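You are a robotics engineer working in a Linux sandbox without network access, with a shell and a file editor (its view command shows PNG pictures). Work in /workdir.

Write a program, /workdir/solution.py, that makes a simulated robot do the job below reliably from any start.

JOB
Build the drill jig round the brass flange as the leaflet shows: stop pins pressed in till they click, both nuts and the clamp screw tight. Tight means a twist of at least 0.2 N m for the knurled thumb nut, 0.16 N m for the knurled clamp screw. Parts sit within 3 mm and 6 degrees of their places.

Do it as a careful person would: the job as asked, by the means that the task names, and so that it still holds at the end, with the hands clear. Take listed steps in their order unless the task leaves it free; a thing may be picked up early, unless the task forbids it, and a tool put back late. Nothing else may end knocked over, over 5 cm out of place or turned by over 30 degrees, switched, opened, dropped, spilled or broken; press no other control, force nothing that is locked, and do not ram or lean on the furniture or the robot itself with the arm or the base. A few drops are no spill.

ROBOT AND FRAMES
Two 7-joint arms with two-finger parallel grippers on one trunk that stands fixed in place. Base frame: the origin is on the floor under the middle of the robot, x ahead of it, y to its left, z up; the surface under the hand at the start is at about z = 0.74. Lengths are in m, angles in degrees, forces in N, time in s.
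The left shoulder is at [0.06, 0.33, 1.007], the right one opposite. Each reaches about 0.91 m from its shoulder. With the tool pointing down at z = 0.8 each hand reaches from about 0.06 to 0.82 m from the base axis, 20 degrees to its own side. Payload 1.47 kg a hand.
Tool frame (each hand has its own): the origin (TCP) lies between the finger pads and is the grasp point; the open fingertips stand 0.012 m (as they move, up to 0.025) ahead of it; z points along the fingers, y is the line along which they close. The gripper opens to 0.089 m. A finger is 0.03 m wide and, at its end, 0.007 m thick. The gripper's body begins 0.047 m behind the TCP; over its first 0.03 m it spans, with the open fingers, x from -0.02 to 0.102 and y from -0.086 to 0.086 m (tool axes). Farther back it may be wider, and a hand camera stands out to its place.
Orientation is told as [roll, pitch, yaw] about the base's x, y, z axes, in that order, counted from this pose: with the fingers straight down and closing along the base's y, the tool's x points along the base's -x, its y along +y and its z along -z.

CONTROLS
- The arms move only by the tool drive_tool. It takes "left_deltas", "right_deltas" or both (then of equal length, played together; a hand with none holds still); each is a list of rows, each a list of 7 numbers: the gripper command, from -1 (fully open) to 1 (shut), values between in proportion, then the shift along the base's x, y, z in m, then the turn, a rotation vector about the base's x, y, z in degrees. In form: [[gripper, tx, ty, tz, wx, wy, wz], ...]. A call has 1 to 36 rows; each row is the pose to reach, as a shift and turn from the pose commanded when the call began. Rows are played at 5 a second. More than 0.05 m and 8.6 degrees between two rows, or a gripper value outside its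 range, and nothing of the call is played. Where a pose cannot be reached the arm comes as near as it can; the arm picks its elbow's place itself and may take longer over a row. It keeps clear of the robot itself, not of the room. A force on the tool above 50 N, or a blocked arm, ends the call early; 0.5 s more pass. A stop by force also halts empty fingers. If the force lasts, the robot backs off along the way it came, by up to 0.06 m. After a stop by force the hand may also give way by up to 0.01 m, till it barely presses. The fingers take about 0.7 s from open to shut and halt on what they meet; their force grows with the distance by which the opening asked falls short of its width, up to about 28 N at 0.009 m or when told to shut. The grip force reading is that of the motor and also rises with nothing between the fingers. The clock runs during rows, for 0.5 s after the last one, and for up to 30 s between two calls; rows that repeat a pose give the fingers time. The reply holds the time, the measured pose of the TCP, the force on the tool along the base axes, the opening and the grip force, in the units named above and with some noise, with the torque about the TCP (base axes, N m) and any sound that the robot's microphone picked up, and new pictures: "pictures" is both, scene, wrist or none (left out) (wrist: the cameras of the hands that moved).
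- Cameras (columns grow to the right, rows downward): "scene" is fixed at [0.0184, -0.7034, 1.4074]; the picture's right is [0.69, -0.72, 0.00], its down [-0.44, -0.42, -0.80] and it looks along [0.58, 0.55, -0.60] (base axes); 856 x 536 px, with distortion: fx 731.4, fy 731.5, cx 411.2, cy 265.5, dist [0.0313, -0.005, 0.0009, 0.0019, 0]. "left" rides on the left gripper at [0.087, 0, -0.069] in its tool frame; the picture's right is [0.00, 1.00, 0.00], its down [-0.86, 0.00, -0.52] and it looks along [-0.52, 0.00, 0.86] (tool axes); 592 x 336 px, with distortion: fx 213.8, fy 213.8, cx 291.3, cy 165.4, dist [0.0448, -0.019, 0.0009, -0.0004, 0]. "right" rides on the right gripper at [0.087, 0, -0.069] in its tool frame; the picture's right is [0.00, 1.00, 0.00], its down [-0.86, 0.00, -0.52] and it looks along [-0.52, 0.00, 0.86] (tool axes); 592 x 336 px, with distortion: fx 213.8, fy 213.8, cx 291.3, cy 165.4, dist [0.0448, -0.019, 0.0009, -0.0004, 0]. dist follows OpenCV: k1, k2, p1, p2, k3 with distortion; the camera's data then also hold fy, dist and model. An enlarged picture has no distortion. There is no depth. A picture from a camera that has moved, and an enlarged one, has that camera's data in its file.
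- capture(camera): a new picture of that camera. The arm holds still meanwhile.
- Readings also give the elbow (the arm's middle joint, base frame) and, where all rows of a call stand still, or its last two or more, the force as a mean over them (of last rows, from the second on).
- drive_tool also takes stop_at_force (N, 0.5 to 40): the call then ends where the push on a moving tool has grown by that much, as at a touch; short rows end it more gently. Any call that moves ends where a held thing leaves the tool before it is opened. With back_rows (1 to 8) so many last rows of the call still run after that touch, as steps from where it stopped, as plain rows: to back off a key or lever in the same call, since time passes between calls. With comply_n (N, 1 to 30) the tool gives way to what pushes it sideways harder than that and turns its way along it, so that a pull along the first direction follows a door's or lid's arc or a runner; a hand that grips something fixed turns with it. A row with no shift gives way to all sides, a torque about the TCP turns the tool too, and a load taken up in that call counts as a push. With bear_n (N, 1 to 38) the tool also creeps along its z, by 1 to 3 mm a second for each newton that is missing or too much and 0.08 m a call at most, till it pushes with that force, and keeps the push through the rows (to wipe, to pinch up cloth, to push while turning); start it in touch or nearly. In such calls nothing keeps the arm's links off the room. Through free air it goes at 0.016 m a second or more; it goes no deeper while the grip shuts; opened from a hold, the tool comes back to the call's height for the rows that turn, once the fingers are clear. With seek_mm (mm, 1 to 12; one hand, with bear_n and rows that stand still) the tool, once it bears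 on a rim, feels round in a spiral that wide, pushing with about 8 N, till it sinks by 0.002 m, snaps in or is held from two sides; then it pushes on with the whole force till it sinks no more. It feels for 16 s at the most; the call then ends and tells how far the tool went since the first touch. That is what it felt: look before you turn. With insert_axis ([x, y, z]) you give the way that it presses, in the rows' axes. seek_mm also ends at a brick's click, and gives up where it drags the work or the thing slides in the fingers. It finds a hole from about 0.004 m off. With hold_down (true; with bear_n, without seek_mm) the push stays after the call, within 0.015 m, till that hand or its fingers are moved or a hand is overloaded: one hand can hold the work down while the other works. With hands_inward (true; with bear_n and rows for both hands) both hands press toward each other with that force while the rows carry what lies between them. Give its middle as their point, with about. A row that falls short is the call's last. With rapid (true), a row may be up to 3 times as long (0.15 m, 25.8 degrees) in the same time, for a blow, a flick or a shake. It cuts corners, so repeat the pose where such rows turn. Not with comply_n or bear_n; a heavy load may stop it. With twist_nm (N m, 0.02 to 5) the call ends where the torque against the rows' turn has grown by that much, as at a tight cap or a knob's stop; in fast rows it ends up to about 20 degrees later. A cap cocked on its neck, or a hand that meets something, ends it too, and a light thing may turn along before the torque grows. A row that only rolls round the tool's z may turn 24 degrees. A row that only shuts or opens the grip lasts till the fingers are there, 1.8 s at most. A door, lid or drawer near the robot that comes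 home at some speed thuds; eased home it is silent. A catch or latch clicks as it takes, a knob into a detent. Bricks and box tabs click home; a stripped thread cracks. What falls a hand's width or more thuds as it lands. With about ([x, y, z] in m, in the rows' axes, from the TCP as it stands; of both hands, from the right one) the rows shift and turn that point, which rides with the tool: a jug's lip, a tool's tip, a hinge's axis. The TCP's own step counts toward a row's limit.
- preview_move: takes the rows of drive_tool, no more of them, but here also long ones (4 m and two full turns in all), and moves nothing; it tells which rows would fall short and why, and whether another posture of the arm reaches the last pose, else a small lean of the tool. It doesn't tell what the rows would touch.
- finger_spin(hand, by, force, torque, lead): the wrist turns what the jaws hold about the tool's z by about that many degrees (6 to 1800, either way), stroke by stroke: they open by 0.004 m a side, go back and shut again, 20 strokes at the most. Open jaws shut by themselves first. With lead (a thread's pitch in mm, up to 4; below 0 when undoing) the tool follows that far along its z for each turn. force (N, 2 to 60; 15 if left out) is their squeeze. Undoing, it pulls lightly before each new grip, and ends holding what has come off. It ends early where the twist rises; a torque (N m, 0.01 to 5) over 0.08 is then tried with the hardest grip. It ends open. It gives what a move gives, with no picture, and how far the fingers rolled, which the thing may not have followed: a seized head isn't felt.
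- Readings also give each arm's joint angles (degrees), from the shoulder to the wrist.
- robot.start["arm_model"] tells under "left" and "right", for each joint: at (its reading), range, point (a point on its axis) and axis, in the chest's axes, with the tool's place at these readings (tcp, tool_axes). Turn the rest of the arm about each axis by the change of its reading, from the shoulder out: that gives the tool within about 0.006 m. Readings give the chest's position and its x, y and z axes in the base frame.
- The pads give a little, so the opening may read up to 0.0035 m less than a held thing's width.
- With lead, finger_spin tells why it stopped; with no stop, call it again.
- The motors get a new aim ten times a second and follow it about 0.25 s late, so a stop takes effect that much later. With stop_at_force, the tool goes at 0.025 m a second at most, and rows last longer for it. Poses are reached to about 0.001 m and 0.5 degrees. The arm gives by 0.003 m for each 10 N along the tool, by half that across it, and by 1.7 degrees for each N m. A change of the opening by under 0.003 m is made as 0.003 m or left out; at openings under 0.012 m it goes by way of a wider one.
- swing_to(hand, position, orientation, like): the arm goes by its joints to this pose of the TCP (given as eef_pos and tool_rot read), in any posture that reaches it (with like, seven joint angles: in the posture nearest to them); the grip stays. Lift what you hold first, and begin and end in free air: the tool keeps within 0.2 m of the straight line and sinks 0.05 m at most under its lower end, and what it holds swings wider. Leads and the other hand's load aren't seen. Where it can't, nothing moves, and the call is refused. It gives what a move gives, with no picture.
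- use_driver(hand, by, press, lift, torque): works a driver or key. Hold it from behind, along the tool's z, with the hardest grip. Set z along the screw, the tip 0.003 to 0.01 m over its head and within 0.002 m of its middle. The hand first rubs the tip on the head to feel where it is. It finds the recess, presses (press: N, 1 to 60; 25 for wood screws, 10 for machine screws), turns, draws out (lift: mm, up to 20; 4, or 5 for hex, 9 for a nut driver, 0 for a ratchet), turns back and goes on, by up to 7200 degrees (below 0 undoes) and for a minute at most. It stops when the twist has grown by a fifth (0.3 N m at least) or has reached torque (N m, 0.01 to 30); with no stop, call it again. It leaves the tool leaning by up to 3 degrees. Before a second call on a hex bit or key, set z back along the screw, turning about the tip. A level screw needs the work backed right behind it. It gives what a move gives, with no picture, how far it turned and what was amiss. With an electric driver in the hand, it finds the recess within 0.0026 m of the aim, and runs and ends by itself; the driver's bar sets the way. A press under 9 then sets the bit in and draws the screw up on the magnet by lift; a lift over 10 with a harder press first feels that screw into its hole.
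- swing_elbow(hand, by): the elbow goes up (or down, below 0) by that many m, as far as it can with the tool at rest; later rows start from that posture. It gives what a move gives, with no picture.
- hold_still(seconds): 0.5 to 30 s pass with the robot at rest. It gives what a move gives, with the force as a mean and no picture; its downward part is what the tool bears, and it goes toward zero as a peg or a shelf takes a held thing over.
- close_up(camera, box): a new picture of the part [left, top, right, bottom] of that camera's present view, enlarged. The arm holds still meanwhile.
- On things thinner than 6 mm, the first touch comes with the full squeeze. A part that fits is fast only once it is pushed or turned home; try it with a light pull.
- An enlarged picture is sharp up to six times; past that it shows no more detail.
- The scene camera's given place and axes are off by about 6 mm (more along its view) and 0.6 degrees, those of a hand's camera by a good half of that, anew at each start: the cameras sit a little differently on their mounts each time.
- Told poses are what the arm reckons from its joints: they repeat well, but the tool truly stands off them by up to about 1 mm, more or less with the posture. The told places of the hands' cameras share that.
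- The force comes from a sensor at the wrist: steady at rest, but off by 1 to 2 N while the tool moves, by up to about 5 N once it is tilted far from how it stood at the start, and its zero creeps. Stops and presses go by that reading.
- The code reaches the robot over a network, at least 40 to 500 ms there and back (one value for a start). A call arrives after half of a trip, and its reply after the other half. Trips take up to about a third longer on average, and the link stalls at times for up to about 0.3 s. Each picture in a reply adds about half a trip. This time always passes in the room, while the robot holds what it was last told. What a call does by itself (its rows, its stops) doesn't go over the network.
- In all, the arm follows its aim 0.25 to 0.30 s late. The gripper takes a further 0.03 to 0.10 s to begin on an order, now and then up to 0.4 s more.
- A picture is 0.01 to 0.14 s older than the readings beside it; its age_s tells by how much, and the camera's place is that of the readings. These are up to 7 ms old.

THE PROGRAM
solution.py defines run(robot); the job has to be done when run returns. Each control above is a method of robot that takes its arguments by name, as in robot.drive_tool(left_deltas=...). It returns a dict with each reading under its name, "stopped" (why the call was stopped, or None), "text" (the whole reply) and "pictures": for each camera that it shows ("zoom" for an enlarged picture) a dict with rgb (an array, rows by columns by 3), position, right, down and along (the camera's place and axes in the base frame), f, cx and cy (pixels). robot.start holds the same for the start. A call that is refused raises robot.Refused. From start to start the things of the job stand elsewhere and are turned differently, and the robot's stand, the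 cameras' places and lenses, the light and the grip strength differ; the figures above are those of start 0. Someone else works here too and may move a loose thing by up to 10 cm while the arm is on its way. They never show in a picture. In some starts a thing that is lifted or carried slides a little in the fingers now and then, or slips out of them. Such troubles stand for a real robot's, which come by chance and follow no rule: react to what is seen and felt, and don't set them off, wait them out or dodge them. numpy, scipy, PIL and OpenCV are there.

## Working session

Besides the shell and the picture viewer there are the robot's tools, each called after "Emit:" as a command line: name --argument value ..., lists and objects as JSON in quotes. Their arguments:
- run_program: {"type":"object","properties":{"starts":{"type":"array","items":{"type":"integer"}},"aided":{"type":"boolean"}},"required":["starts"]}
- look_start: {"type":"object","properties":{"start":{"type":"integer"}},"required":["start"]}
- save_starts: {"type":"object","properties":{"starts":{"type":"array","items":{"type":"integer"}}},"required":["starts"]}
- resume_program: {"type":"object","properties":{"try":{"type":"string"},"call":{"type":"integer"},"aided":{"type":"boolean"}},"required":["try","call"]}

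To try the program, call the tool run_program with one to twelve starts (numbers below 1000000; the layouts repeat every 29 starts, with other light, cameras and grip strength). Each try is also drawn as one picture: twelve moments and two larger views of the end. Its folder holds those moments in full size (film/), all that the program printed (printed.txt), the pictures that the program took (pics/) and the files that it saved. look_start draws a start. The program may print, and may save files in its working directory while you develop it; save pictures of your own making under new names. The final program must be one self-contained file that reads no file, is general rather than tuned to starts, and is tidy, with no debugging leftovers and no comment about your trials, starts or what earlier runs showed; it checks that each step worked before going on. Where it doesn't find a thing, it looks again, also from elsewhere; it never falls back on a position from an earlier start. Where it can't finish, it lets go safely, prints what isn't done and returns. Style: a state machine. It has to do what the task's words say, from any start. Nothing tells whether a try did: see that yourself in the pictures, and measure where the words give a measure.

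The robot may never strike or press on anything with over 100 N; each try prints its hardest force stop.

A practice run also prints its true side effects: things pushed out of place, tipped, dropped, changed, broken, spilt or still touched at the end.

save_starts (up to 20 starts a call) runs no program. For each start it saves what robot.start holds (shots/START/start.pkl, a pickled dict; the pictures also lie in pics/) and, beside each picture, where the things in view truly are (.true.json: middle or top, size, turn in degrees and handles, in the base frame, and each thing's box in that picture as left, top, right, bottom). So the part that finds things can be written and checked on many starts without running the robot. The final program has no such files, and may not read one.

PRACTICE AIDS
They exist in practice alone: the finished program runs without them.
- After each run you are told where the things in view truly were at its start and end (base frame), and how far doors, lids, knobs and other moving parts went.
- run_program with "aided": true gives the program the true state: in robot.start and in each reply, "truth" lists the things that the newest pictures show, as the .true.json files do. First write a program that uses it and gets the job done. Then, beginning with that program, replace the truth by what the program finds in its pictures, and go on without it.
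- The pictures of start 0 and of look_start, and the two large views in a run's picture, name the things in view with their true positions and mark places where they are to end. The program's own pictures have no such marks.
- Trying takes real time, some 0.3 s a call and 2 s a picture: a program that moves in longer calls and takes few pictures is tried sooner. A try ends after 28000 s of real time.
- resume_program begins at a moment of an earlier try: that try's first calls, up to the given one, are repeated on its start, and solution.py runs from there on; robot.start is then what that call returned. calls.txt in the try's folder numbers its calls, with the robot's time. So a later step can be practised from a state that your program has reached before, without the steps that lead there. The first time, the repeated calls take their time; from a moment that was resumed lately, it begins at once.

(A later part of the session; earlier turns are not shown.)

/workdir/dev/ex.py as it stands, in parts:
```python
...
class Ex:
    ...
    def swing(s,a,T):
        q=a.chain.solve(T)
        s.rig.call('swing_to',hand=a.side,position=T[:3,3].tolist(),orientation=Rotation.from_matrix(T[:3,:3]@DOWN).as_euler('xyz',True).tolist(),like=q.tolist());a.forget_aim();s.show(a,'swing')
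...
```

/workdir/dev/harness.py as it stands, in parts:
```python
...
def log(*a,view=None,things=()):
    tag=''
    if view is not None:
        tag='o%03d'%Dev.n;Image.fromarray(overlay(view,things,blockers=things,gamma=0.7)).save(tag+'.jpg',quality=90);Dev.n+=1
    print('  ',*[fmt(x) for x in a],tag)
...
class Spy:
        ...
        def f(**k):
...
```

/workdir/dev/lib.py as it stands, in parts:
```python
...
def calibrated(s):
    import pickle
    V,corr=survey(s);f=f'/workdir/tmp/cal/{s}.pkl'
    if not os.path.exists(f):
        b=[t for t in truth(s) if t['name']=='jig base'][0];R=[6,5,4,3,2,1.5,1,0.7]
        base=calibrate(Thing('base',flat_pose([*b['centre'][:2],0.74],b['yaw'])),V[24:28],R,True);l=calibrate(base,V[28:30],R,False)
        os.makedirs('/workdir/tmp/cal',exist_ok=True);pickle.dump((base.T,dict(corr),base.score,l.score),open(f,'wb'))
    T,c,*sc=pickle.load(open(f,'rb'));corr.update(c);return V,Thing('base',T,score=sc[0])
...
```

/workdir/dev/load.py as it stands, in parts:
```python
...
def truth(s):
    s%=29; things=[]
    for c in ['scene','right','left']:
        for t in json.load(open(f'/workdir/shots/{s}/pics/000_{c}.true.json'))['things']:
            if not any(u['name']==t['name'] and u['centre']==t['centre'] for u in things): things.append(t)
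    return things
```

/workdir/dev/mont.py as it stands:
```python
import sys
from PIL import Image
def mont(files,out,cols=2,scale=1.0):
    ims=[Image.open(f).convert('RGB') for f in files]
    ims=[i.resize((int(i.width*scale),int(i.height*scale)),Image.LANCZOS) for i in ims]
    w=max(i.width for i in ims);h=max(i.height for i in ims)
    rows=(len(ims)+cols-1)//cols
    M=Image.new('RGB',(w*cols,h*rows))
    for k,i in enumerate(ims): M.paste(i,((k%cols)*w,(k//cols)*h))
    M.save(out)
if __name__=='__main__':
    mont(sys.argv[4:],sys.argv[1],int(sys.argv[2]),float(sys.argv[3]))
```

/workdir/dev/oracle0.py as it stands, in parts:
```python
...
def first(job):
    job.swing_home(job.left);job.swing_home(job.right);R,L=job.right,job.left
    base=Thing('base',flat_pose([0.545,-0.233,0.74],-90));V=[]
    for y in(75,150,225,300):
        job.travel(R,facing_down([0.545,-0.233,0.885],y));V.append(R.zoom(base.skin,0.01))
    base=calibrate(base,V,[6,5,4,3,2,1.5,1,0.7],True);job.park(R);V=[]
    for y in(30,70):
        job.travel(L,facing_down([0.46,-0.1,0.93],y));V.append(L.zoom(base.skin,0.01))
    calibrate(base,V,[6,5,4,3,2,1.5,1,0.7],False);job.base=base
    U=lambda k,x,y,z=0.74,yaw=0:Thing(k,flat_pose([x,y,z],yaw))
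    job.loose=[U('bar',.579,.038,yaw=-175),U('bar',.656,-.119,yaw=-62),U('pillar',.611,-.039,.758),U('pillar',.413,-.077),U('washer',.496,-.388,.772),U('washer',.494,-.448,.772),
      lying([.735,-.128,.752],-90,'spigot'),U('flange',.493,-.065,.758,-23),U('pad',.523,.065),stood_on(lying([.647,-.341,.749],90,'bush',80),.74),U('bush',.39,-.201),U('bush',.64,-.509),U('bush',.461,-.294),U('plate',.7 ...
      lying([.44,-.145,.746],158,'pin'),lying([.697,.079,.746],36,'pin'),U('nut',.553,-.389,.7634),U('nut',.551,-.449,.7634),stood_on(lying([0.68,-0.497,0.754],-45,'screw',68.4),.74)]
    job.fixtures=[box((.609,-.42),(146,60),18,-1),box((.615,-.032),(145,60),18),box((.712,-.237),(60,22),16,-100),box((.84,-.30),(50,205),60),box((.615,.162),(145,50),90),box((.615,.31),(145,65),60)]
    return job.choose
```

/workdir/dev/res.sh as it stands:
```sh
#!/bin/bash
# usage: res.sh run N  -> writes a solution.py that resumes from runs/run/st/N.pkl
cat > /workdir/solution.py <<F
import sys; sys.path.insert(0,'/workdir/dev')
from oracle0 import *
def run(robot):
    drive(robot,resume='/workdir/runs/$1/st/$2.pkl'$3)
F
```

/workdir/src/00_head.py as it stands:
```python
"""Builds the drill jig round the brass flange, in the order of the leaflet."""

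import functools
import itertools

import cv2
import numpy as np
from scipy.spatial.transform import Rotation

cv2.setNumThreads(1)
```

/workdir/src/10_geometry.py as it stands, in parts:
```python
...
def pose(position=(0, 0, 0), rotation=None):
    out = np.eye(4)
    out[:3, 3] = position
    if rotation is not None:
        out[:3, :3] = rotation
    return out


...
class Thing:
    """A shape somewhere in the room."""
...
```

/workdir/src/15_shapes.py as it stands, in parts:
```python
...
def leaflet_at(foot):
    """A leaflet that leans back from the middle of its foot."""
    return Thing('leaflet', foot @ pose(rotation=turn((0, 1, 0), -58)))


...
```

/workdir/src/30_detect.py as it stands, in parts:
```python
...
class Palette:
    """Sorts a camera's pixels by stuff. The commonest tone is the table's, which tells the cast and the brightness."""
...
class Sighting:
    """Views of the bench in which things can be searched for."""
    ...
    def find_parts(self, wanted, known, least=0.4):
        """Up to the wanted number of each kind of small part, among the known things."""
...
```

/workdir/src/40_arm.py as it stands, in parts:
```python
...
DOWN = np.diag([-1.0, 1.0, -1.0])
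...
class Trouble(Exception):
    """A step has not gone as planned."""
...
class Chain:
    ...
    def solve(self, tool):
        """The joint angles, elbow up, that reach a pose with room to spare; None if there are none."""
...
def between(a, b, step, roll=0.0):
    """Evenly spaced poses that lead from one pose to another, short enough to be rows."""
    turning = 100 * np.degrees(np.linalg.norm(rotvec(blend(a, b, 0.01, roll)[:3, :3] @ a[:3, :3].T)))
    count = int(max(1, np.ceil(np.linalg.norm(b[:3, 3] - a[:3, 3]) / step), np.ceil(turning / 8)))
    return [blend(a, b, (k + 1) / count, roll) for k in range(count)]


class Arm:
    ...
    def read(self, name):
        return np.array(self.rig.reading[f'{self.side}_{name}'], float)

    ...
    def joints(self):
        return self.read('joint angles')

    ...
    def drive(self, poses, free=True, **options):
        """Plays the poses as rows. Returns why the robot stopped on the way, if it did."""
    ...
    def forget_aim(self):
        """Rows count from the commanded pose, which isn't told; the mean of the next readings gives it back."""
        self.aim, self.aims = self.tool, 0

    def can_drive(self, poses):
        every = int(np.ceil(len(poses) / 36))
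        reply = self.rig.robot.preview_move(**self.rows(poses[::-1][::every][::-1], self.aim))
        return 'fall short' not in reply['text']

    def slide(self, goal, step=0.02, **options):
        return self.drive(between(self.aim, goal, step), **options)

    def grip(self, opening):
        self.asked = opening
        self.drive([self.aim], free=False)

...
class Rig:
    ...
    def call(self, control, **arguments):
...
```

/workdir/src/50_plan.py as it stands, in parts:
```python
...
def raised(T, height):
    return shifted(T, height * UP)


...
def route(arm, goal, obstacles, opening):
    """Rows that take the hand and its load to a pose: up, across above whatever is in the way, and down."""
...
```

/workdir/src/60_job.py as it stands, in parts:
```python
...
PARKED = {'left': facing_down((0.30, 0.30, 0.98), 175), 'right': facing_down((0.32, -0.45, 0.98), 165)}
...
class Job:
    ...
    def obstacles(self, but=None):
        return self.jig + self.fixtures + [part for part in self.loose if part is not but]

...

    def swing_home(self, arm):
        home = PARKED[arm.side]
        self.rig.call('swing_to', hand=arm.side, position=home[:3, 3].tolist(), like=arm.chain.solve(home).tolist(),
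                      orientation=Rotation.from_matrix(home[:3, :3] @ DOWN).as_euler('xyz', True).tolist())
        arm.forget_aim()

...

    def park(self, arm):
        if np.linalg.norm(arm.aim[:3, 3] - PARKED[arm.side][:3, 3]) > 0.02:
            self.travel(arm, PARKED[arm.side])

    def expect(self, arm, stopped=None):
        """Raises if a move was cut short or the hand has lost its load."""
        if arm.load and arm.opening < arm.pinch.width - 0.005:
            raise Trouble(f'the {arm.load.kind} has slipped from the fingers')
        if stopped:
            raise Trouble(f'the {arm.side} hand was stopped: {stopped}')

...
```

```bash
cd /workdir && python - <<'E'
p='src/60_job.py';s=open(p).read()
old=s[s.index("    def swing_home(self, arm):"):s.index("    def park(self, arm):")]
new='''    def swing_round(self, arm, goal):
        """Lifts the hand high above the bench and swings the arm into its usual posture for a goal."""
        here = arm.aim
        high = pose((min(here[0, 3], 0.5), here[1, 3], 1.0), here[:3, :3])
        self.expect(arm, arm.drive(between(here, raised(here, max(0.0, 0.92 - here[2, 3])), 0.03)))
        arm.slide(high, 0.04)
        spots = [pose((x, goal[1, 3], 1.0), goal[:3, :3]) for x in (0.45, 0.38, 0.52, 0.3)]
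        spot = next((T for T in spots if arm.chain.solve(T) is not None), PARKED[arm.side])
        arm.swing(spot)

    def travel(self, arm, goal, opening=None):
        """Takes the hand to a pose, changing the arm's posture first if the way is beyond its joints."""
        arm.asked = arm.asked if opening is None else opening
        for remedy in (arm.raise_elbow, lambda: self.swing_round(arm, goal), None):
            rows = route(arm, goal, self.obstacles() if self.base else [], max(arm.opening, arm.asked))
            if arm.can_drive(rows):
                return self.expect(arm, arm.drive(rows + [goal]))
            log('remedy')
            if remedy:
                remedy()
        raise Trouble(f'the {arm.side} arm would not get there')

'''
s=s.replace(old,new)
open(p,'w').write(s)
p='src/40_arm.py';s=open(p).read()
s=s.replace('''    def grip(self, opening):''','''    def swing(self, goal):
        self.rig.call('swing_to', hand=self.side, position=goal[:3, 3].tolist(), like=self.chain.solve(goal).tolist(),
                      orientation=Rotation.from_matrix(goal[:3, :3] @ DOWN).as_euler('xyz', True).tolist())
        self.forget_aim()

    def raise_elbow(self):
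        with contextlib.suppress(Trouble):
            self.rig.call('swing_elbow', hand=self.side, by=0.3)
        self.forget_aim()

    def grip(self, opening):''')
open(p,'w').write(s)
p='src/00_head.py';s=open(p).read()
s=s.replace("import functools","import contextlib\nimport functools")
open(p,'w').write(s)
E
sed -i 's/job.swing_home(job.left);job.swing_home(job.right);/job.left.swing(PARKED["left"]);job.right.swing(PARKED["right"]);/' dev/oracle0.py
dev/res.sh 020_start0 224 ",real=2400"
cat > dev/t_parts.py <<'E'
import lib
from lib import *
import pickle
NAMES={'rest bar':'bar','spacer pillar':'pillar','thick washer':'washer','centre spigot':'spigot','brass flange':'flange','clamp pad':'pad','drill bush':'bush','stop pin':'pin','knurled thumb nut':'nut','knurled clamp screw':'screw'}
WANT=dict(bar=2,spigot=1,pin=2,flange=1,pad=1,pillar=2,washer=2,nut=2,bush=4,screw=1)
def fixtures(s):
    fx,pT=pickle.load(open(f'/workdir/tmp/cal/fx{s}.pkl','rb'));F=[Thing(k,T) for k,T in fx]
    rack=[f for f in F if f.kind=='rack'][0]
    F.append(leaflet_at(rack.T@pose((0.175,0.205,0))))
    return F+[Thing('rest',pT)],Thing('plate',pT)
if __name__=='__main__':
  for s in map(int,sys.argv[1:]):
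    LOG=open(f'/workdir/tmp/cal/parts{s}.log','w')
    lib.log=lambda *a,**k:print(*[np.round(x,3) if isinstance(x,(float,np.floating,np.ndarray)) else x for x in a],file=LOG,flush=True)
    V,b=calibrated(s);V=V[:24];P={k:Palette([v for v in V if v.side==k]) for k in('left','right')}
    t=time.time();S=Sighting(V,P);F,pl=fixtures(s)
    parts=S.find_parts(WANT,[b,pl]+F)
    pickle.dump([(p.kind,p.T,p.score) for p in parts],open(f'/workdir/tmp/cal/parts{s}.pkl','wb'))
    miss={k:n-sum(p.kind==k for p in parts) for k,n in WANT.items()};bad=[]
    for tr in truth(s):
        k=NAMES.get(tr['name'])
        if k:
            d=min([np.linalg.norm((p.middle-tr['centre'])) for p in parts if p.kind==k],default=9)
            if d>0.003: bad.append((k,np.round(tr['centre'],3).tolist(),round(d*1000)))
    print(s,'missing',{k:n for k,n in miss.items() if n},'bad',bad,'low',[(p.kind,round(float(p.score),2)) for p in parts if p.score<0.5],round(time.time()-t),flush=True)
E
(python dev/t_parts.py $(seq 0 28) > tmp/parts.txt 2>&1 &) ; sleep 1
```

```text
(no output)
```

Emit:
resume_program --try "020_start0" --call 224

```text
start 0: the program ran to its end; ended at 694 s after 250 calls; force stops 0; side effects: jig nut is still touched; picture: runs/021_start0/film.png
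truly, at the start (base frame, m): jig base middle [0.545, -0.233, 0.78], turned -90.0 degrees; rest bar middle [0.579, 0.038, 0.748], turned -175.0 degrees; spacer pillar middle [0.611, -0.039, 0.778], turned -87.0 degrees; thick washer middle [0.496, -0.388, 0.774], turned -91.0 degrees; rest bar middle [0.656, -0.119, 0.748], turned -62.0 degrees; spacer pillar middle [0.413, -0.077, 0.76], turned 79.0 degrees; thick washer middle [0.494, -0.448, 0.774], turned -91.0 degrees; centre spigot middle [0.735, -0.128, 0.752], turned 180.0 degrees; brass flange middle [0.493, -0.065, 0.766], turned -23.0 degrees; clamp pad middle [0.523, 0.065, 0.747], turned -178.0 degrees; drill bush middle [0.647, -0.341, 0.749], turned 31.0 degrees; drill bush middle [0.39, -0.201, 0.754], turned 39.0 degrees; drill bush middle [0.64, -0.509, 0.754], turned -85.0 degrees; drill bush middle [0.461, -0.294, 0.754], turned 20.0 degrees; bush plate middle [0.712, -0.237, 0.761], turned -100.0 degrees; stop pin middle [0.44, -0.145, 0.746], turned -22.0 degrees
truly, at the end (base frame, m): jig base middle [0.545, -0.233, 0.78], turned -90.0 degrees; rest bar middle [0.526, -0.233, 0.762], turned -90.0 degrees; spacer pillar middle [0.545, -0.299, 0.778], turned -118.0 degrees; thick washer middle [0.545, -0.167, 0.81], turned -78.0 degrees; rest bar middle [0.565, -0.233, 0.762], turned 90.0 degrees; spacer pillar middle [0.545, -0.167, 0.778], turned 49.0 degrees; thick washer middle [0.545, -0.299, 0.81], turned -62.0 degrees; brass flange middle [0.544, -0.233, 0.778], turned -89.0 degrees; clamp pad middle [0.543, -0.234, 0.788], turned 137.0 degrees; drill bush middle [0.647, -0.341, 0.749], turned 31.0 degrees; drill bush middle [0.39, -0.201, 0.754], turned 39.0 degrees; drill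 bush middle [0.64, -0.509, 0.754], turned -85.0 degrees; drill bush middle [0.461, -0.294, 0.754], turned 20.0 degrees; bush plate middle [0.545, -0.233, 0.803], turned -90.0 degrees; stop pin middle [0.58, -0.253, 0.767], turned 105.0 degrees; stop pin middle [0.639, -0.2, 0.746], turned 106.0 degrees
```

```bash
cd /workdir && cat runs/021_start0/log.txt; cat tmp/parts.txt
```

```text
hand_over 224 t=348 stop pin 2
   remedy 
   remedy 
   given [-0.2, 1.5, -1.8, -0.9, -0.7, -0.7] 0.55 o000
   stereo [0.0, 0.6, -0.6, 0.1, -1.4, -1.4] 0.55 o001
bring 243 t=376 stop pin 2
   load pin [0.1, -0.1, -0.8, 0.9, -2.6, 0.0] 0.40 o002
   base [0.2, 0.1, -0.1, 0.0, -0.0, 0.1] 0.77 o003
   load pin [0.0, -0.3, -0.1, 0.1, 0.2, -0.0] 0.43 o004
   base [0.1, -0.2, 0.0, -0.0, 0.0, -0.1] 0.76 o005
insert 250 t=382 stop pin 2
   down 4.6mm [0.7, -0.2, 0.5] [0.5, 0.5, 4.6]mm 
   wiggled 4.4mm [2.0, 1.3, 3.3] [0.5, 0.4, 4.4]mm 
   down 4.6mm [0.8, 0.3, 0.8] [-0.2, -0.1, 4.6]mm 
   pushed 4.6mm [-1.0, 0.3, 7.4] [-0.2, -0.1, 4.6]mm 
   pushed 4.5mm [-0.5, 0.2, 11.4] [-0.1, -0.0, 4.5]mm 
   pushed 4.4mm [0.5, -0.2, 13.8] [0.1, 0.1, 4.4]mm 
press 261 t=399 stop pin 2
   pressed [0.3, -0.1, 0.1] [-1.3, -0.3, -7.0]mm False 
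   pressed [0.0, 0.2, 0.1] [-1.7, -1.1, -10.8]mm False 
   pressed [-0.5, 0.2, 0.0] [-2.8, -0.1, -15.1]mm False 
   pressed [-3.5, 0.2, 6.8] [-2.2, -0.1, -15.8]mm False 
   pressed [-4.8, -0.7, 13.1] [-2.2, -0.1, -15.9]mm False 
   pressed [-5.2, -0.9, 20.5] [-2.4, -0.1, -15.9]mm False 
   pressed [-6.0, -1.7, 26.7] [-2.6, -0.1, -15.9]mm False 
   pressed [-6.6, -0.8, 32.7] [-2.7, -0.1, -15.9]mm False 
   pressed [-5.7, -0.4, 37.9] [-2.8, 0.1, -15.8]mm False 
check 275 t=422 stop pin 2
   seated [-0.3, -0.4, 1.7, 0.1, 1.3, 0.0] 0.20 o006
choose 277 t=424 flange
   direct_errand flange right 43.7mm [0.493, -0.065, 0.766] 
fetch 277 t=424 flange
   part [0.1, -0.4, -0.1, -0.2, -0.3, 0.1] 0.78 o007
bring 284 t=434 flange
   load flange [-0.6, 0.1, 0.4, 0.4, -0.5, 0.1] 0.72 o008
   base [-0.0, 0.1, 0.1, 0.0, -0.0, 0.1] 0.76 o009
   load flange [-0.2, 0.1, -0.3, 0.3, 0.1, 0.2] 0.70 o010
   base [-0.1, 0.1, -0.0, -0.0, -0.0, -0.0] 0.71 o011
insert 291 t=441 flange
   down 0.4mm [-0.1, -0.1, 0.9] [-0.3, -0.8, 0.4]mm 
check 295 t=449 flange
   seated [0.1, -0.6, -0.1, -0.6, 0.1, 0.4] 0.72 o012
choose 297 t=450 clamp pad
   direct_errand clamp pad right 13.2mm [0.523, 0.065, 0.747] 
fetch 297 t=450 clamp pad
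   part [0.2, 0.5, 0.2, -0.2, 0.2, -0.0] 0.41 o013
bring 304 t=461 clamp pad
   load pad [0.9, 0.3, 1.5, -0.6, 2.2, -0.0] 0.67 o014
   base [-0.0, 0.1, 0.0, -0.0, 0.0, -0.0] 0.75 o015
   holder [0.1, 0.1, 0.0, -0.0, -0.0, -0.3] 0.71 
   load pad [0.5, 0.3, 0.7, 0.1, -0.7, 0.0] 0.72 o016
   base [-0.1, -0.2, -0.1, 0.0, 0.0, -0.0] 0.75 o017
   holder [-0.0, -0.0, 0.1, -0.1, -0.0, 0.0] 0.77 
insert 311 t=467 clamp pad
   down 5.5mm [0.7, 0.1, -0.6] [0.3, -0.1, 5.5]mm 
   wiggled 3.1mm [2.1, 0.4, -0.4] [-1.0, -0.0, 3.1]mm 
   down 3.0mm [0.3, 0.2, 0.0] [-0.9, -0.0, 3.0]mm 
   wiggled 2.6mm [-0.3, 0.4, 5.6] [-0.0, 0.3, 2.6]mm 
   down 2.6mm [0.6, 0.0, 0.2] [-0.6, -0.0, 2.6]mm 
   wiggled 2.4mm [0.6, 1.7, 4.6] [0.9, 1.2, 2.4]mm 
   down 2.6mm [0.5, 0.0, 0.3] [0.1, 0.6, 2.6]mm 
   wiggled 2.4mm [0.8, 1.4, 4.8] [0.9, 0.7, 2.4]mm 
check 326 t=492 clamp pad
   seated [0.7, -0.2, 4.9, -0.2, 0.4, 0.0] 0.69 o018
choose 328 t=493 pillar 1
   direct_errand pillar 1 right 0.2mm [0.611, -0.039, 0.778] 
fetch 328 t=493 pillar 1
   part [-0.0, -0.1, -0.2, -0.2, 0.1, 0.0] 0.85 o019
bring 335 t=503 pillar 1
   load pillar [-0.2, 0.0, -0.5, 0.1, 0.2, -0.0] 0.85 o020
   base [0.2, -0.2, -0.0, 0.0, 0.0, 0.1] 0.78 o021
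   load pillar [0.0, -0.1, 0.1, 0.2, 0.0, -0.0] 0.84 o022
   base [0.1, -0.1, -0.0, 0.0, 0.0, 0.0] 0.70 o023
insert 342 t=509 pillar 1
   down 53.0mm [-0.4, -0.4, -0.3] [0.0, 0.0, 0.05] 
   wiggled 49.5mm [1.1, 0.2, -0.3] [-0.0, 0.0, 0.05] 
   down -0.1mm [0.0, -0.2, 0.5] [-0.2, 0.1, -0.1]mm 
check 349 t=524 pillar 1
   seated [-0.2, -0.0, -0.5, -0.1, 0.3, -0.0] 0.84 o024
choose 351 t=526 pillar 2
   direct_errand pillar 2 right 1.1mm [0.413, -0.077, 0.76] 
fetch 351 t=526 pillar 2
   part [0.1, -0.4, -0.3, -0.3, 0.2, -0.0] 0.83 o025
bring 358 t=536 pillar 2
   load pillar [-0.2, 0.2, -0.2, 0.1, 0.1, -0.0] 0.85 o026
   base [-0.2, 0.1, -0.0, 0.0, 0.0, -0.1] 0.75 o027
   load pillar [0.1, 0.1, 0.3, 0.1, 0.0, -0.0] 0.88 o028
   base [0.1, 0.1, 0.2, -0.0, 0.0, -0.1] 0.68 o029
insert 365 t=541 pillar 2
   down 0.3mm [0.1, 0.2, 0.5] [0.2, 0.4, 0.3]mm 
check 369 t=551 pillar 2
   seated [0.1, 0.2, -0.6, -0.0, -0.1, -0.0] 0.85 o030
choose 371 t=552 bush plate
   direct_errand bush plate right 0.18 [0.712, -0.237, 0.761] 
fetch 371 t=552 bush plate
   part [-0.2, 0.1, -0.5, -0.0, -0.1, -0.4] 0.72 o031
bring 378 t=563 bush plate
   load plate [-0.0, -0.1, -0.4, -0.1, -0.1, 0.2] 0.78 o032
   base [0.3, 0.1, -0.0, -0.0, 0.0, 0.3] 0.82 o033
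   load plate [-0.1, -0.0, 0.2, -0.1, -0.0, 0.1] 0.76 o034
   base [-0.1, 0.0, 0.1, 0.0, 0.0, -0.0] 0.80 o035
insert 385 t=568 bush plate
   down 13.3mm [-0.1, 0.2, -0.4] [-0.3, 0.4, 13.3]mm 
   wiggled 10.5mm [1.6, 0.6, -0.8] [-0.8, -0.4, 10.5]mm 
   down 1.7mm [-0.6, 0.3, -0.1] [0.2, -0.1, 1.7]mm 
   wiggled -0.3mm [0.8, 0.8, 4.8] [-0.8, 0.5, -0.3]mm 
   down -0.3mm [1.3, 0.3, -0.2] [-0.9, 0.3, -0.3]mm 
check 395 t=586 bush plate
   seated [-0.6, -0.2, -0.6, -0.2, -0.1, 0.1] 0.71 o036
choose 397 t=588 washer 1
   direct_errand washer 1 right 0.0mm [0.494, -0.448, 0.774] 
fetch 397 t=588 washer 1
   part [-0.1, -0.2, -0.4, -0.1, -0.4, -0.0] 0.77 o037
bring 404 t=600 washer 1
   load washer [-0.4, -0.3, -0.1, 0.4, -1.5, -0.0] 0.84 o038
   base [-0.3, -0.4, 0.0, -0.0, 0.0, -0.1] 0.64 o039
   load washer [-0.3, -0.1, -0.8, -0.0, -0.1, 0.0] 0.86 o040
   base [0.0, 0.1, -0.2, -0.0, -0.0, -0.1] 0.65 o041
insert 411 t=605 washer 1
   down 9.4mm [-0.8, 0.1, -0.3] [-0.2, -0.4, 9.4]mm 
   wiggled 6.2mm [-0.1, 0.2, -0.3] [-1.7, -0.2, 6.2]mm 
   down 1.4mm [-0.3, -0.3, 0.4] [-1.1, -0.1, 1.4]mm 
   wiggled 1.1mm [-0.5, -0.5, 4.8] [-0.6, -0.2, 1.1]mm 
   down 1.3mm [-0.5, -0.4, 0.6] [-0.7, -0.2, 1.3]mm 
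   wiggled 1.1mm [-2.0, 0.5, 5.1] [-0.7, 0.3, 1.1]mm 
   down 1.3mm [-0.5, -0.1, 0.0] [-0.5, -0.4, 1.3]mm 
   wiggled 1.1mm [-4.0, -0.7, 6.1] [-0.6, 0.3, 1.1]mm 
check 426 t=631 washer 1
   seated [-1.1, -0.1, -2.5, -0.0, -1.3, -0.0] 0.81 o042
choose 428 t=633 washer 2
   direct_errand washer 2 right 1.9mm [0.496, -0.388, 0.774] 
fetch 428 t=633 washer 2
   part [-0.5, -0.3, -0.4, -0.1, -0.5, -0.0] 0.77 o043
bring 435 t=643 washer 2
   load washer [-0.8, -0.2, -0.3, -0.0, -1.3, 0.0] 0.84 o044
   base [0.3, -0.1, 0.2, 0.0, -0.0, 0.1] 0.63 o045
   load washer [-0.3, 0.1, -0.7, -0.1, 0.4, -0.0] 0.87 o046
   base [-0.1, 0.1, -0.1, 0.0, -0.0, 0.1] 0.69 o047
insert 442 t=648 washer 2
   down 9.6mm [0.0, 0.3, 0.2] [0.3, 0.0, 9.6]mm 
   wiggled 6.4mm [0.2, 0.2, -0.5] [-1.6, 0.1, 6.4]mm 
   down 1.3mm [-0.2, 0.1, 0.3] [-1.2, 0.3, 1.3]mm 
   wiggled 1.2mm [-0.5, 0.5, 5.3] [-0.9, 0.3, 1.2]mm 
   down 1.3mm [0.0, 0.1, 0.9] [-1.0, 0.3, 1.3]mm 
   wiggled 1.2mm [-0.8, 0.3, 4.9] [-0.8, 0.3, 1.2]mm 
   down 1.2mm [-0.4, 0.0, 0.3] [-0.3, -0.2, 1.2]mm 
   wiggled 1.0mm [-0.8, 0.5, 4.9] [-0.3, 0.3, 1.0]mm 
check 457 t=675 washer 2
   seated [-0.9, 0.0, -2.6, -0.2, -1.3, -0.0] 0.83 o048
choose 459 t=676 thumb nut 1
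   direct_errand thumb nut 1 right 0.1mm [0.551, -0.449, 0.7734] 
fetch 459 t=676 thumb nut 1
   part [-0.5, -0.5, -1.3, -0.0, -0.3, 0.0] 0.83 o049
bring 466 t=687 thumb nut 1
   load nut [-0.4, -0.2, -0.5, 0.0, 0.2, 0.0] 0.85 o050
   base [0.1, -0.1, -0.1, -0.0, -0.0, -0.1] 0.72 o051
   load nut [-0.3, -0.3, 1.0, 0.0, 0.1, 0.0] 0.85 o052
   base [-0.3, -0.2, -0.2, 0.0, 0.0, 0.1] 0.62 o053
insert 473 t=692 thumb nut 1
start_thread 474 t=694 thumb nut 1
Traceback (most recent call last):
  File "/workdir/dev/harness.py", line 51, in drive
    state=job.step(state) if hasattr(job,'step') else state()
                                                      ~~~~~^^
  File "/workdir/src/60_job.py", line 303, in start_thread
    raise Trouble('thread')
lib.Trouble: thread
end 474 cpu 12 real 1043
0 missing {} bad [] low [] 40
1 missing {} bad [] low [('screw', 0.41)] 40
2 missing {'bush': 1} bad [('bush', [0.718, -0.568, 0.754], 60)] low [('screw', 0.4)] 63
3 missing {'flange': 1, 'screw': 1} bad [('bar', [0.401, -0.213, 0.748], 397), ('flange', [0.439, 0.042, 0.758], 9000)] low [] 64
4 missing {'screw': 1} bad [('bar', [0.638, 0.106, 0.745], 4), ('pillar', [0.742, -0.062, 0.76], 3), ('bar', [0.61, -0.253, 0.748], 361), ('flange', [0.527, 0.08, 0.766], 4)] low [('pin', 0.45), ('pad', 0.49)] 48
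5 missing {'nut': 1, 'screw': 1} bad [('washer', [0.565, -0.354, 0.774], 895), ('washer', [0.564, -0.414, 0.774], 955), ('bush', [0.689, -0.29, 0.754], 3), ('bush', [0.662, -0.486, 0.754], 4)] low [('pad', 0.45), ('pillar', 0.43), ('washer', 0.49), ('washer', 0.49), ('nut', 0.41)] 69
6 missing {'screw': 1} bad [] low [] 77
7 missing {'screw': 1} bad [('bar', [0.477, -0.033, 0.766], 253)] low [] 74
8 missing {'screw': 1} bad [] low [('pad', 0.49)] 51
9 missing {'screw': 1} bad [('bar', [0.834, 0.088, 0.748], 169)] low [] 40
10 missing {} bad [('pillar', [0.743, 0.136, 0.76], 4), ('pad', [0.58, 0.127, 0.747], 3)] low [('screw', 0.42)] 53
11 missing {} bad [('bar', [0.688, 0.085, 0.748], 82)] low [] 56
12 missing {'screw': 1} bad [] low [] 53
13 missing {'pillar': 1, 'screw': 1} bad [('pillar', [0.701, -0.065, 0.759], 61)] low [] 46
14 missing {'flange': 1} bad [('flange', [0.649, -0.014, 0.763], 9000)] low [('pad', 0.49)] 55
15 missing {} bad [] low [('pad', 0.48), ('screw', 0.42)] 59
16 missing {'flange': 1, 'screw': 1} bad [('flange', [0.476, 0.054, 0.748], 9000)] low [] 55
17 missing {'flange': 1} bad [('flange', [0.425, 0.056, 0.76], 9000)] low [('screw', 0.43)] 59
18 missing {'screw': 1} bad [('bar', [0.419, -0.219, 0.748], 290), ('washer', [0.501, -0.453, 0.774], 5), ('pillar', [0.468, -0.244, 0.76], 3), ('spigot', [0.446, -0.153, 0.755], 4), ('pad', [0.76, -0.318, 0.747], 3), ('bush', [0.464, -0.285, 0.754], 4)] low [('pillar', 0.48), ('nut', 0.46), ('bush', 0.48)] 50
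19 missing {'flange': 1, 'bush': 1, 'screw': 1} bad [('bar', [0.554, 0.07, 0.748], 200), ('flange', [0.451, -0.025, 0.761], 9000), ('bush', [0.627, -0.519, 0.749], 6), ('bush', [0.68, -0.52, 0.754], 47)] low [('bush', 0.44)] 58
20 missing {'screw': 1} bad [('pillar', [0.756, 0.11, 0.76], 3), ('pin', [0.836, 0.072, 0.746], 3)] low [('pad', 0.45)] 48
```

View /workdir/runs/021_start0/film.png

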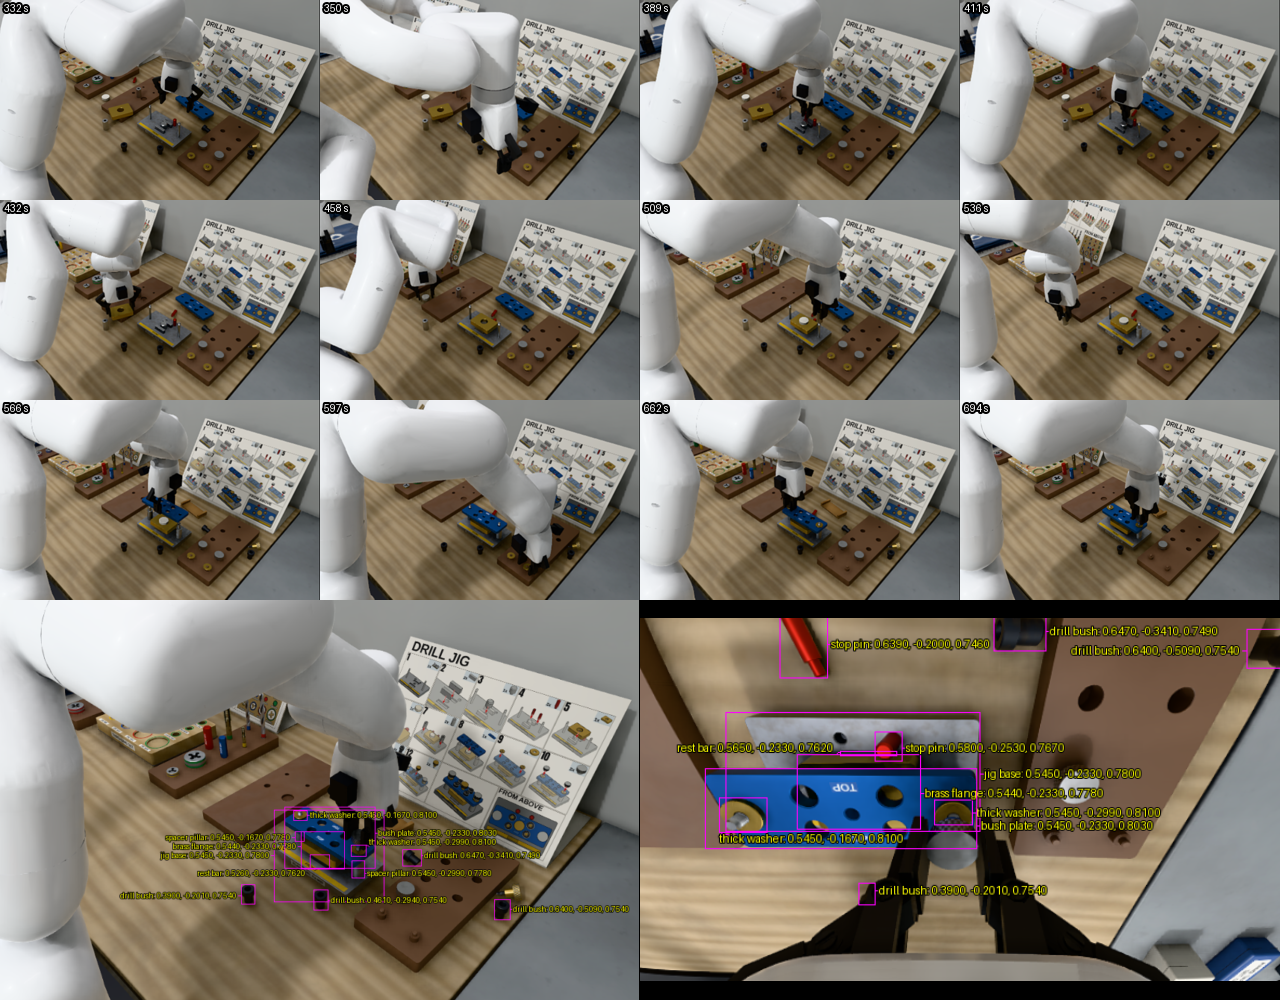

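```bash
cd /workdir && sed -n 1,55p runs/021_start0/moves.txt | cut -c1-260; cd runs/021_start0; python ../../dev/mont.py /workdir/tmp/a.png 3 0.9 o001.jpg o002.jpg o004.jpg o006.jpg o016.jpg o018.jpg o040.jpg o042.jpg o052.jpg; ls film
```

```text
225 preview_move left 33 {}  ['left hand would fall short: row 27, 28, 29, 30, 31, 32, 33 (row 27: joint 7 at its end (1 is at the shoulder); short by 0.003 m and 56.0 degrees; another posture of the arm reaches the last pose)']
226 swing_elbow left 0 {'hand': 'left', 'by': 0.3} [0.6857, 0.0702, 0.792] [0.0, 0.7, 35.5] [0.4, 0.0, 0.6] [0.01, 0.04, 0.01] 0.0115 [7.5, 56.4, 25.3, 65.1, -22.7, 63.6, -111.6] t=349.8 ['left hand out of reach, approached as far as the arm can: row 1']
227 preview_move left 33 {}  ['left hand would fall short: row 27, 28, 29, 30, 31, 32, 33 (row 27: joint 7 at its end (1 is at the shoulder); short by 0.001 m and 57.0 degrees; another posture of the arm reaches the last pose)']
228 drive_tool left 5 {} [0.6853, 0.0699, 0.9197] [0.1, 0.8, 35.5] [0.4, 0.2, 0.4] [-0.02, 0.04, 0.0] 0.0115 [9.0, 50.3, 27.0, 54.1, -20.1, 79.9, -113.7] t=351.9 []
229 drive_tool left 6 {} [0.5005, 0.0712, 1.0002] [0.0, 0.8, 35.6] [0.5, 0.2, 0.4] [-0.01, 0.06, 0.0] 0.0115 [-3.3, 8.6, 35.8, 102.9, -4.5, 70.5, -110.7] t=354.0 []
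230 swing_to left 0 {'hand': 'left', 'position': [0.45, 0.0548193762862583, 1.0], 'orientation': [1.1747503393729013e-07, -45.043858586686504, -90.00000016361766]} [0.4501, 0.0547, 1.0001] [0.4, -45.1, -90.4] [0.6, 0.1, 0.0] [0.02, 0.03, -0.06] 0.0115 [19.3, -
231 preview_move left 4 {}  ['every row is in reach']
232 drive_tool left 5 {} [0.3996, 0.0555, 0.845] [-0.3, -45.0, -89.7] [0.2, 0.3, 0.1] [0.02, -0.01, -0.03] 0.0115 [22.5, 1.5, 3.1, 145.2, 78.0, 40.7, 49.8] t=360.8 []
233 preview_move right 10 {}  ['every row is in reach']
234 drive_tool right 11 {} [0.3995, -0.0321, 0.9017] [-44.9, -0.4, -180.0] [-0.1, 0.4, 0.1] [-0.07, -0.07, 0.03] 0.0418 [-6.4, -6.7, 33.9, 143.4, 72.6, 45.0, -27.9] t=363.9 []
235 close_up right
236 drive_tool right 4 {} [0.3989, -0.0162, 0.8877] [-44.1, 0.5, 179.4] [0.1, 0.1, 0.2] [-0.06, -0.05, 0.05] 0.0256 [-4.5, -3.5, 36.1, 142.7, 75.2, 39.2, -28.9] t=365.7 []
237 drive_tool right 8 {'stop_at_force': 5} [0.3989, 0.0118, 0.8592] [-44.1, 0.5, 179.5] [0.1, 0.0, 0.0] [-0.02, -0.05, 0.07] 0.0256 [-1.5, 5.2, 38.6, 139.8, 79.3, 31.1, -32.8] t=368.0 []
238 close_up right
239 drive_tool right 1 {} [0.3998, 0.0118, 0.8595] [-44.1, 0.5, 179.4] [0.1, -0.4, -0.2] [-0.06, -0.04, 0.03] 0.0115 [-1.6, 5.3, 38.5, 139.6, 79.1, 31.0, -32.7] t=369.4 []
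240 drive_tool left 1 {} [0.3999, 0.0556, 0.8453] [-0.3, -45.0, -89.7] [0.7, 0.2, 0.1] [0.01, 0.03, -0.08] 0.0238 [22.5, 1.5, 3.0, 145.2, 78.0, 40.7, 49.8] t=370.9 []
241 drive_tool left 3 {} [0.3997, 0.0903, 0.8807] [-0.3, -45.0, -89.7] [1.1, -0.2, 0.3] [0.06, 0.09, -0.14] 0.0238 [19.1, -6.6, 0.0, 147.8, 68.4, 46.0, 55.8] t=372.2 []
242 preview_move left 14 {}  ['every row is in reach']
243 drive_tool left 15 {} [0.3006, 0.3, 0.9805] [-0.1, 0.1, 175.2] [0.8, 0.2, 0.0] [-0.02, 0.09, 0.0] 0.0238 [11.6, -48.7, -3.4, 153.4, -2.7, 75.1, 5.2] t=376.1 []
244 preview_move right 13 {}  ['every row is in reach']
245 drive_tool right 14 {} [0.5813, -0.2125, 0.8318] [0.1, -2.1, -165.1] [0.2, 0.1, 0.0] [-0.01, 0.01, 0.01] 0.0115 [-6.6, 24.6, 21.3, 109.3, -11.5, 50.3, 5.7] t=380.0 []
246 close_up right
247 close_up right
248 drive_tool right 4 {} [0.5826, -0.2122, 0.8147] [0.2, -4.4, -165.2] [0.1, 0.6, 0.1] [-0.1, -0.01, 0.02] 0.0115 [-5.5, 27.9, 20.5, 107.0, -12.5, 51.8, 6.4] t=382.1 []
249 close_up right
250 close_up right
251 drive_tool right 2 {} [0.5822, -0.212, 0.8099] [0.2, -4.5, -165.1] [-0.2, 0.5, -0.1] [-0.07, -0.05, 0.02] 0.0115 [-5.4, 28.4, 20.3, 107.1, -12.7, 51.3, 6.6] t=383.9 []
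252 drive_tool right 11 {'stop_at_force': 3} [0.5829, -0.2119, 0.8028] [0.2, -4.4, -164.7] [0.5, 0.3, 0.4] [-0.04, 0.03, 0.03] 0.0115 [-5.2, 29.2, 20.1, 107.1, -13.1, 50.4, 6.4] t=386.2 ["stopped in row 7 (right hand): the force on the tool changed by as much 
253 drive_tool right 11 {} [0.5829, -0.212, 0.8026] [0.2, -4.1, -164.6] [1.8, 1.8, 3.2] [0.01, -0.02, 0.01] 0.0115 [-5.3, 29.1, 20.1, 107.5, -13.1, 49.9, 6.2] t=389.1 []
254 drive_tool right 1 {} [0.5822, -0.2125, 0.8028] [0.2, -4.4, -164.6] [0.4, 1.3, 1.3] [-0.01, -0.01, 0.01] 0.0115 [-5.3, 29.1, 20.1, 107.4, -13.0, 50.2, 6.2] t=390.0 []
255 drive_tool right 6 {'stop_at_force': 3} [0.5822, -0.2125, 0.8028] [0.2, -4.4, -164.7] [0.6, 0.8, 0.7] [-0.03, 0.02, 0.01] 0.0115 [-5.2, 29.1, 20.0, 107.4, -13.0, 50.3, 6.3] t=391.3 ["stopped in row 3 (right hand): the force on the tool changed by as much a
256 drive_tool right 3 {} [0.5822, -0.2125, 0.8028] [0.2, -4.3, -164.6] [-1.2, 0.8, 7.3] [-0.05, 0.1, 0.0] 0.0115 [-5.2, 29.0, 20.0, 107.4, -13.0, 50.1, 6.3] t=392.6 []
257 drive_tool right 3 {} [0.5823, -0.2124, 0.8027] [0.3, -4.1, -164.7] [-0.7, 0.7, 11.3] [-0.11, 0.09, 0.01] 0.0115 [-5.2, 28.9, 20.0, 107.7, -13.1, 49.8, 6.3] t=393.9 []
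258 drive_tool right 3 {} [0.5825, -0.2123, 0.8026] [0.3, -3.9, -164.7] [0.3, 0.3, 13.7] [-0.09, 0.07, 0.01] 0.0115 [-5.2, 28.9, 20.0, 107.8, -13.2, 49.5, 6.4] t=395.2 []
259 drive_tool right 3 {} [0.5819, -0.2126, 0.8027] [0.1, -4.4, -164.6] [0.7, 1.5, 0.6] [-0.01, 0.03, 0.0] 0.0115 [-5.2, 29.0, 20.0, 107.5, -12.9, 50.2, 6.2] t=396.5 []
260 drive_tool right 1 {} [0.5819, -0.2126, 0.8026] [0.1, -4.4, -164.6] [0.4, 0.7, 0.3] [-0.1, 0.03, 0.01] 0.0187 [-5.2, 29.0, 20.0, 107.4, -12.9, 50.2, 6.2] t=397.6 []
261 drive_tool right 4 {} [0.5823, -0.2121, 0.8327] [0.1, -4.4, -164.6] [0.0, 0.4, 0.1] [-0.06, -0.03, 0.02] 0.0187 [-5.6, 26.1, 20.7, 106.4, -11.4, 54.0, 5.2] t=399.1 []
262 drive_tool right 1 {} [0.5815, -0.2126, 0.8327] [0.1, -4.4, -164.6] [0.2, 0.3, 0.1] [-0.04, -0.01, 0.01] 0.0 [-5.7, 25.9, 20.7, 106.6, -11.4, 53.9, 5.1] t=400.2 []
263 drive_tool right 1 {} [0.5808, -0.213, 0.8221] [0.0, -0.2, -165.1] [0.3, 0.4, 0.2] [-0.06, 0.02, 0.03] 0.0 [-6.5, 24.2, 20.6, 112.1, -11.5, 45.9, 5.7] t=401.9 []
264 drive_tool right 10 {'stop_at_force': 2.5} [0.5798, -0.2135, 0.8078] [0.0, -0.3, -165.1] [0.2, 0.3, 0.2] [-0.06, 0.0, 0.02] 0.0 [-6.1, 25.7, 20.1, 112.6, -12.3, 44.0, 6.2] t=404.7 []
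265 drive_tool right 4 {} [0.5785, -0.2134, 0.8029] [0.0, -0.2, -165.1] [0.6, 0.3, 0.3] [-0.03, 0.07, 0.02] 0.0 [-6.0, 25.9, 19.9, 113.1, -12.5, 43.3, 6.4] t=406.2 []
266 drive_tool right 4 {} [0.5781, -0.2142, 0.7991] [-0.1, -0.3, -165.1] [0.3, 0.6, 0.3] [-0.1, 0.01, 0.02] 0.0 [-6.0, 26.3, 19.8, 113.4, -12.7, 42.7, 6.4] t=407.7 []
267 drive_tool right 4 {} [0.577, -0.2132, 0.7948] [-0.1, -0.3, -165.1] [-0.2, 0.6, 0.2] [-0.1, -0.05, 0.03] 0.0 [-5.8, 26.6, 19.6, 113.6, -12.9, 42.1, 6.7] t=409.2 []
268 drive_tool right 4 {} [0.5776, -0.2132, 0.7941] [-0.1, -0.4, -165.1] [-3.2, 0.6, 7.0] [-0.13, 0.17, 0.01] 0.0 [-5.7, 26.9, 19.6, 113.2, -13.0, 42.3, 6.7] t=410.7 []
269 drive_tool right 4 {} [0.5776, -0.2132, 0.794] [0.0, -0.4, -165.1] [-4.5, -0.3, 13.3] [-0.16, 0.27, 0.0] 0.0 [-5.6, 26.9, 19.5, 113.3, -13.0, 42.3, 6.8] t=412.2 []
270 drive_tool right 4 {} [0.5774, -0.2132, 0.794] [0.1, -0.1, -165.1] [-4.9, -0.5, 20.7] [-0.18, 0.35, 0.0] 0.0 [-5.6, 26.8, 19.4, 113.5, -13.1, 41.9, 6.9] t=413.7 []
271 drive_tool right 4 {} [0.5772, -0.2132, 0.794] [0.2, 0.0, -165.1] [-5.7, -1.3, 26.9] [-0.23, 0.46, 0.02] 0.0 [-5.5, 26.7, 19.4, 113.7, -13.2, 41.7, 7.0] t=415.2 []
272 drive_tool right 4 {} [0.5771, -0.2132, 0.794] [0.2, 0.2, -165.1] [-6.3, -0.4, 32.9] [-0.21, 0.55, -0.02] 0.0 [-5.6, 26.6, 19.4, 113.9, -13.2, 41.4, 7.0] t=416.7 []
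273 drive_tool right 4 {} [0.577, -0.213, 0.7941] [0.2, 0.4, -165.1] [-5.4, 0.0, 38.1] [-0.24, 0.57, -0.03] 0.0 [-5.6, 26.5, 19.3, 114.2, -13.3, 40.9, 7.0] t=418.2 []
274 drive_tool right 7 {} [0.5796, -0.214, 0.7939] [0.0, -0.3, -165.1] [0.2, 0.7, 0.3] [-0.1, 0.0, 0.02] 0.0 [-5.5, 27.1, 19.3, 113.0, -12.9, 42.2, 6.5] t=421.1 []
275 drive_tool right 1 {} [0.5793, -0.2133, 0.8083] [-0.1, -0.2, -165.1] [0.4, 0.3, 0.4] [-0.06, 0.03, 0.02] 0.0 [-5.8, 25.4, 19.8, 112.8, -12.0, 44.0, 6.0] t=422.0 []
276 drive_tool right 5 {} [0.5796, -0.2135, 0.8554] [0.0, -0.1, -165.1] [0.1, 0.3, 0.0] [-0.04, -0.01, 0.03] 0.0889 [-6.7, 20.6, 20.9, 111.1, -9.4, 50.1, 4.2] t=423.8 []
277 close_up right
278 preview_move right 7 {}  ['every row is in reach']
279 drive_tool right 8 {} [0.4926, -0.0648, 0.8401] [0.1, 0.0, -112.9] [0.2, -0.1, 0.0] [0.0, -0.01, 0.01] 0.0889 [-0.1, 19.5, 33.3, 118.0, -14.8, 46.4, -25.0] t=426.5 []
00_332s.png
01_350s.png
02_389s.png
03_411s.png
04_432s.png
05_458s.png
06_509s.png
07_536s.png
08_566s.png
09_597s.png
10_662s.png
11_694s.png
```

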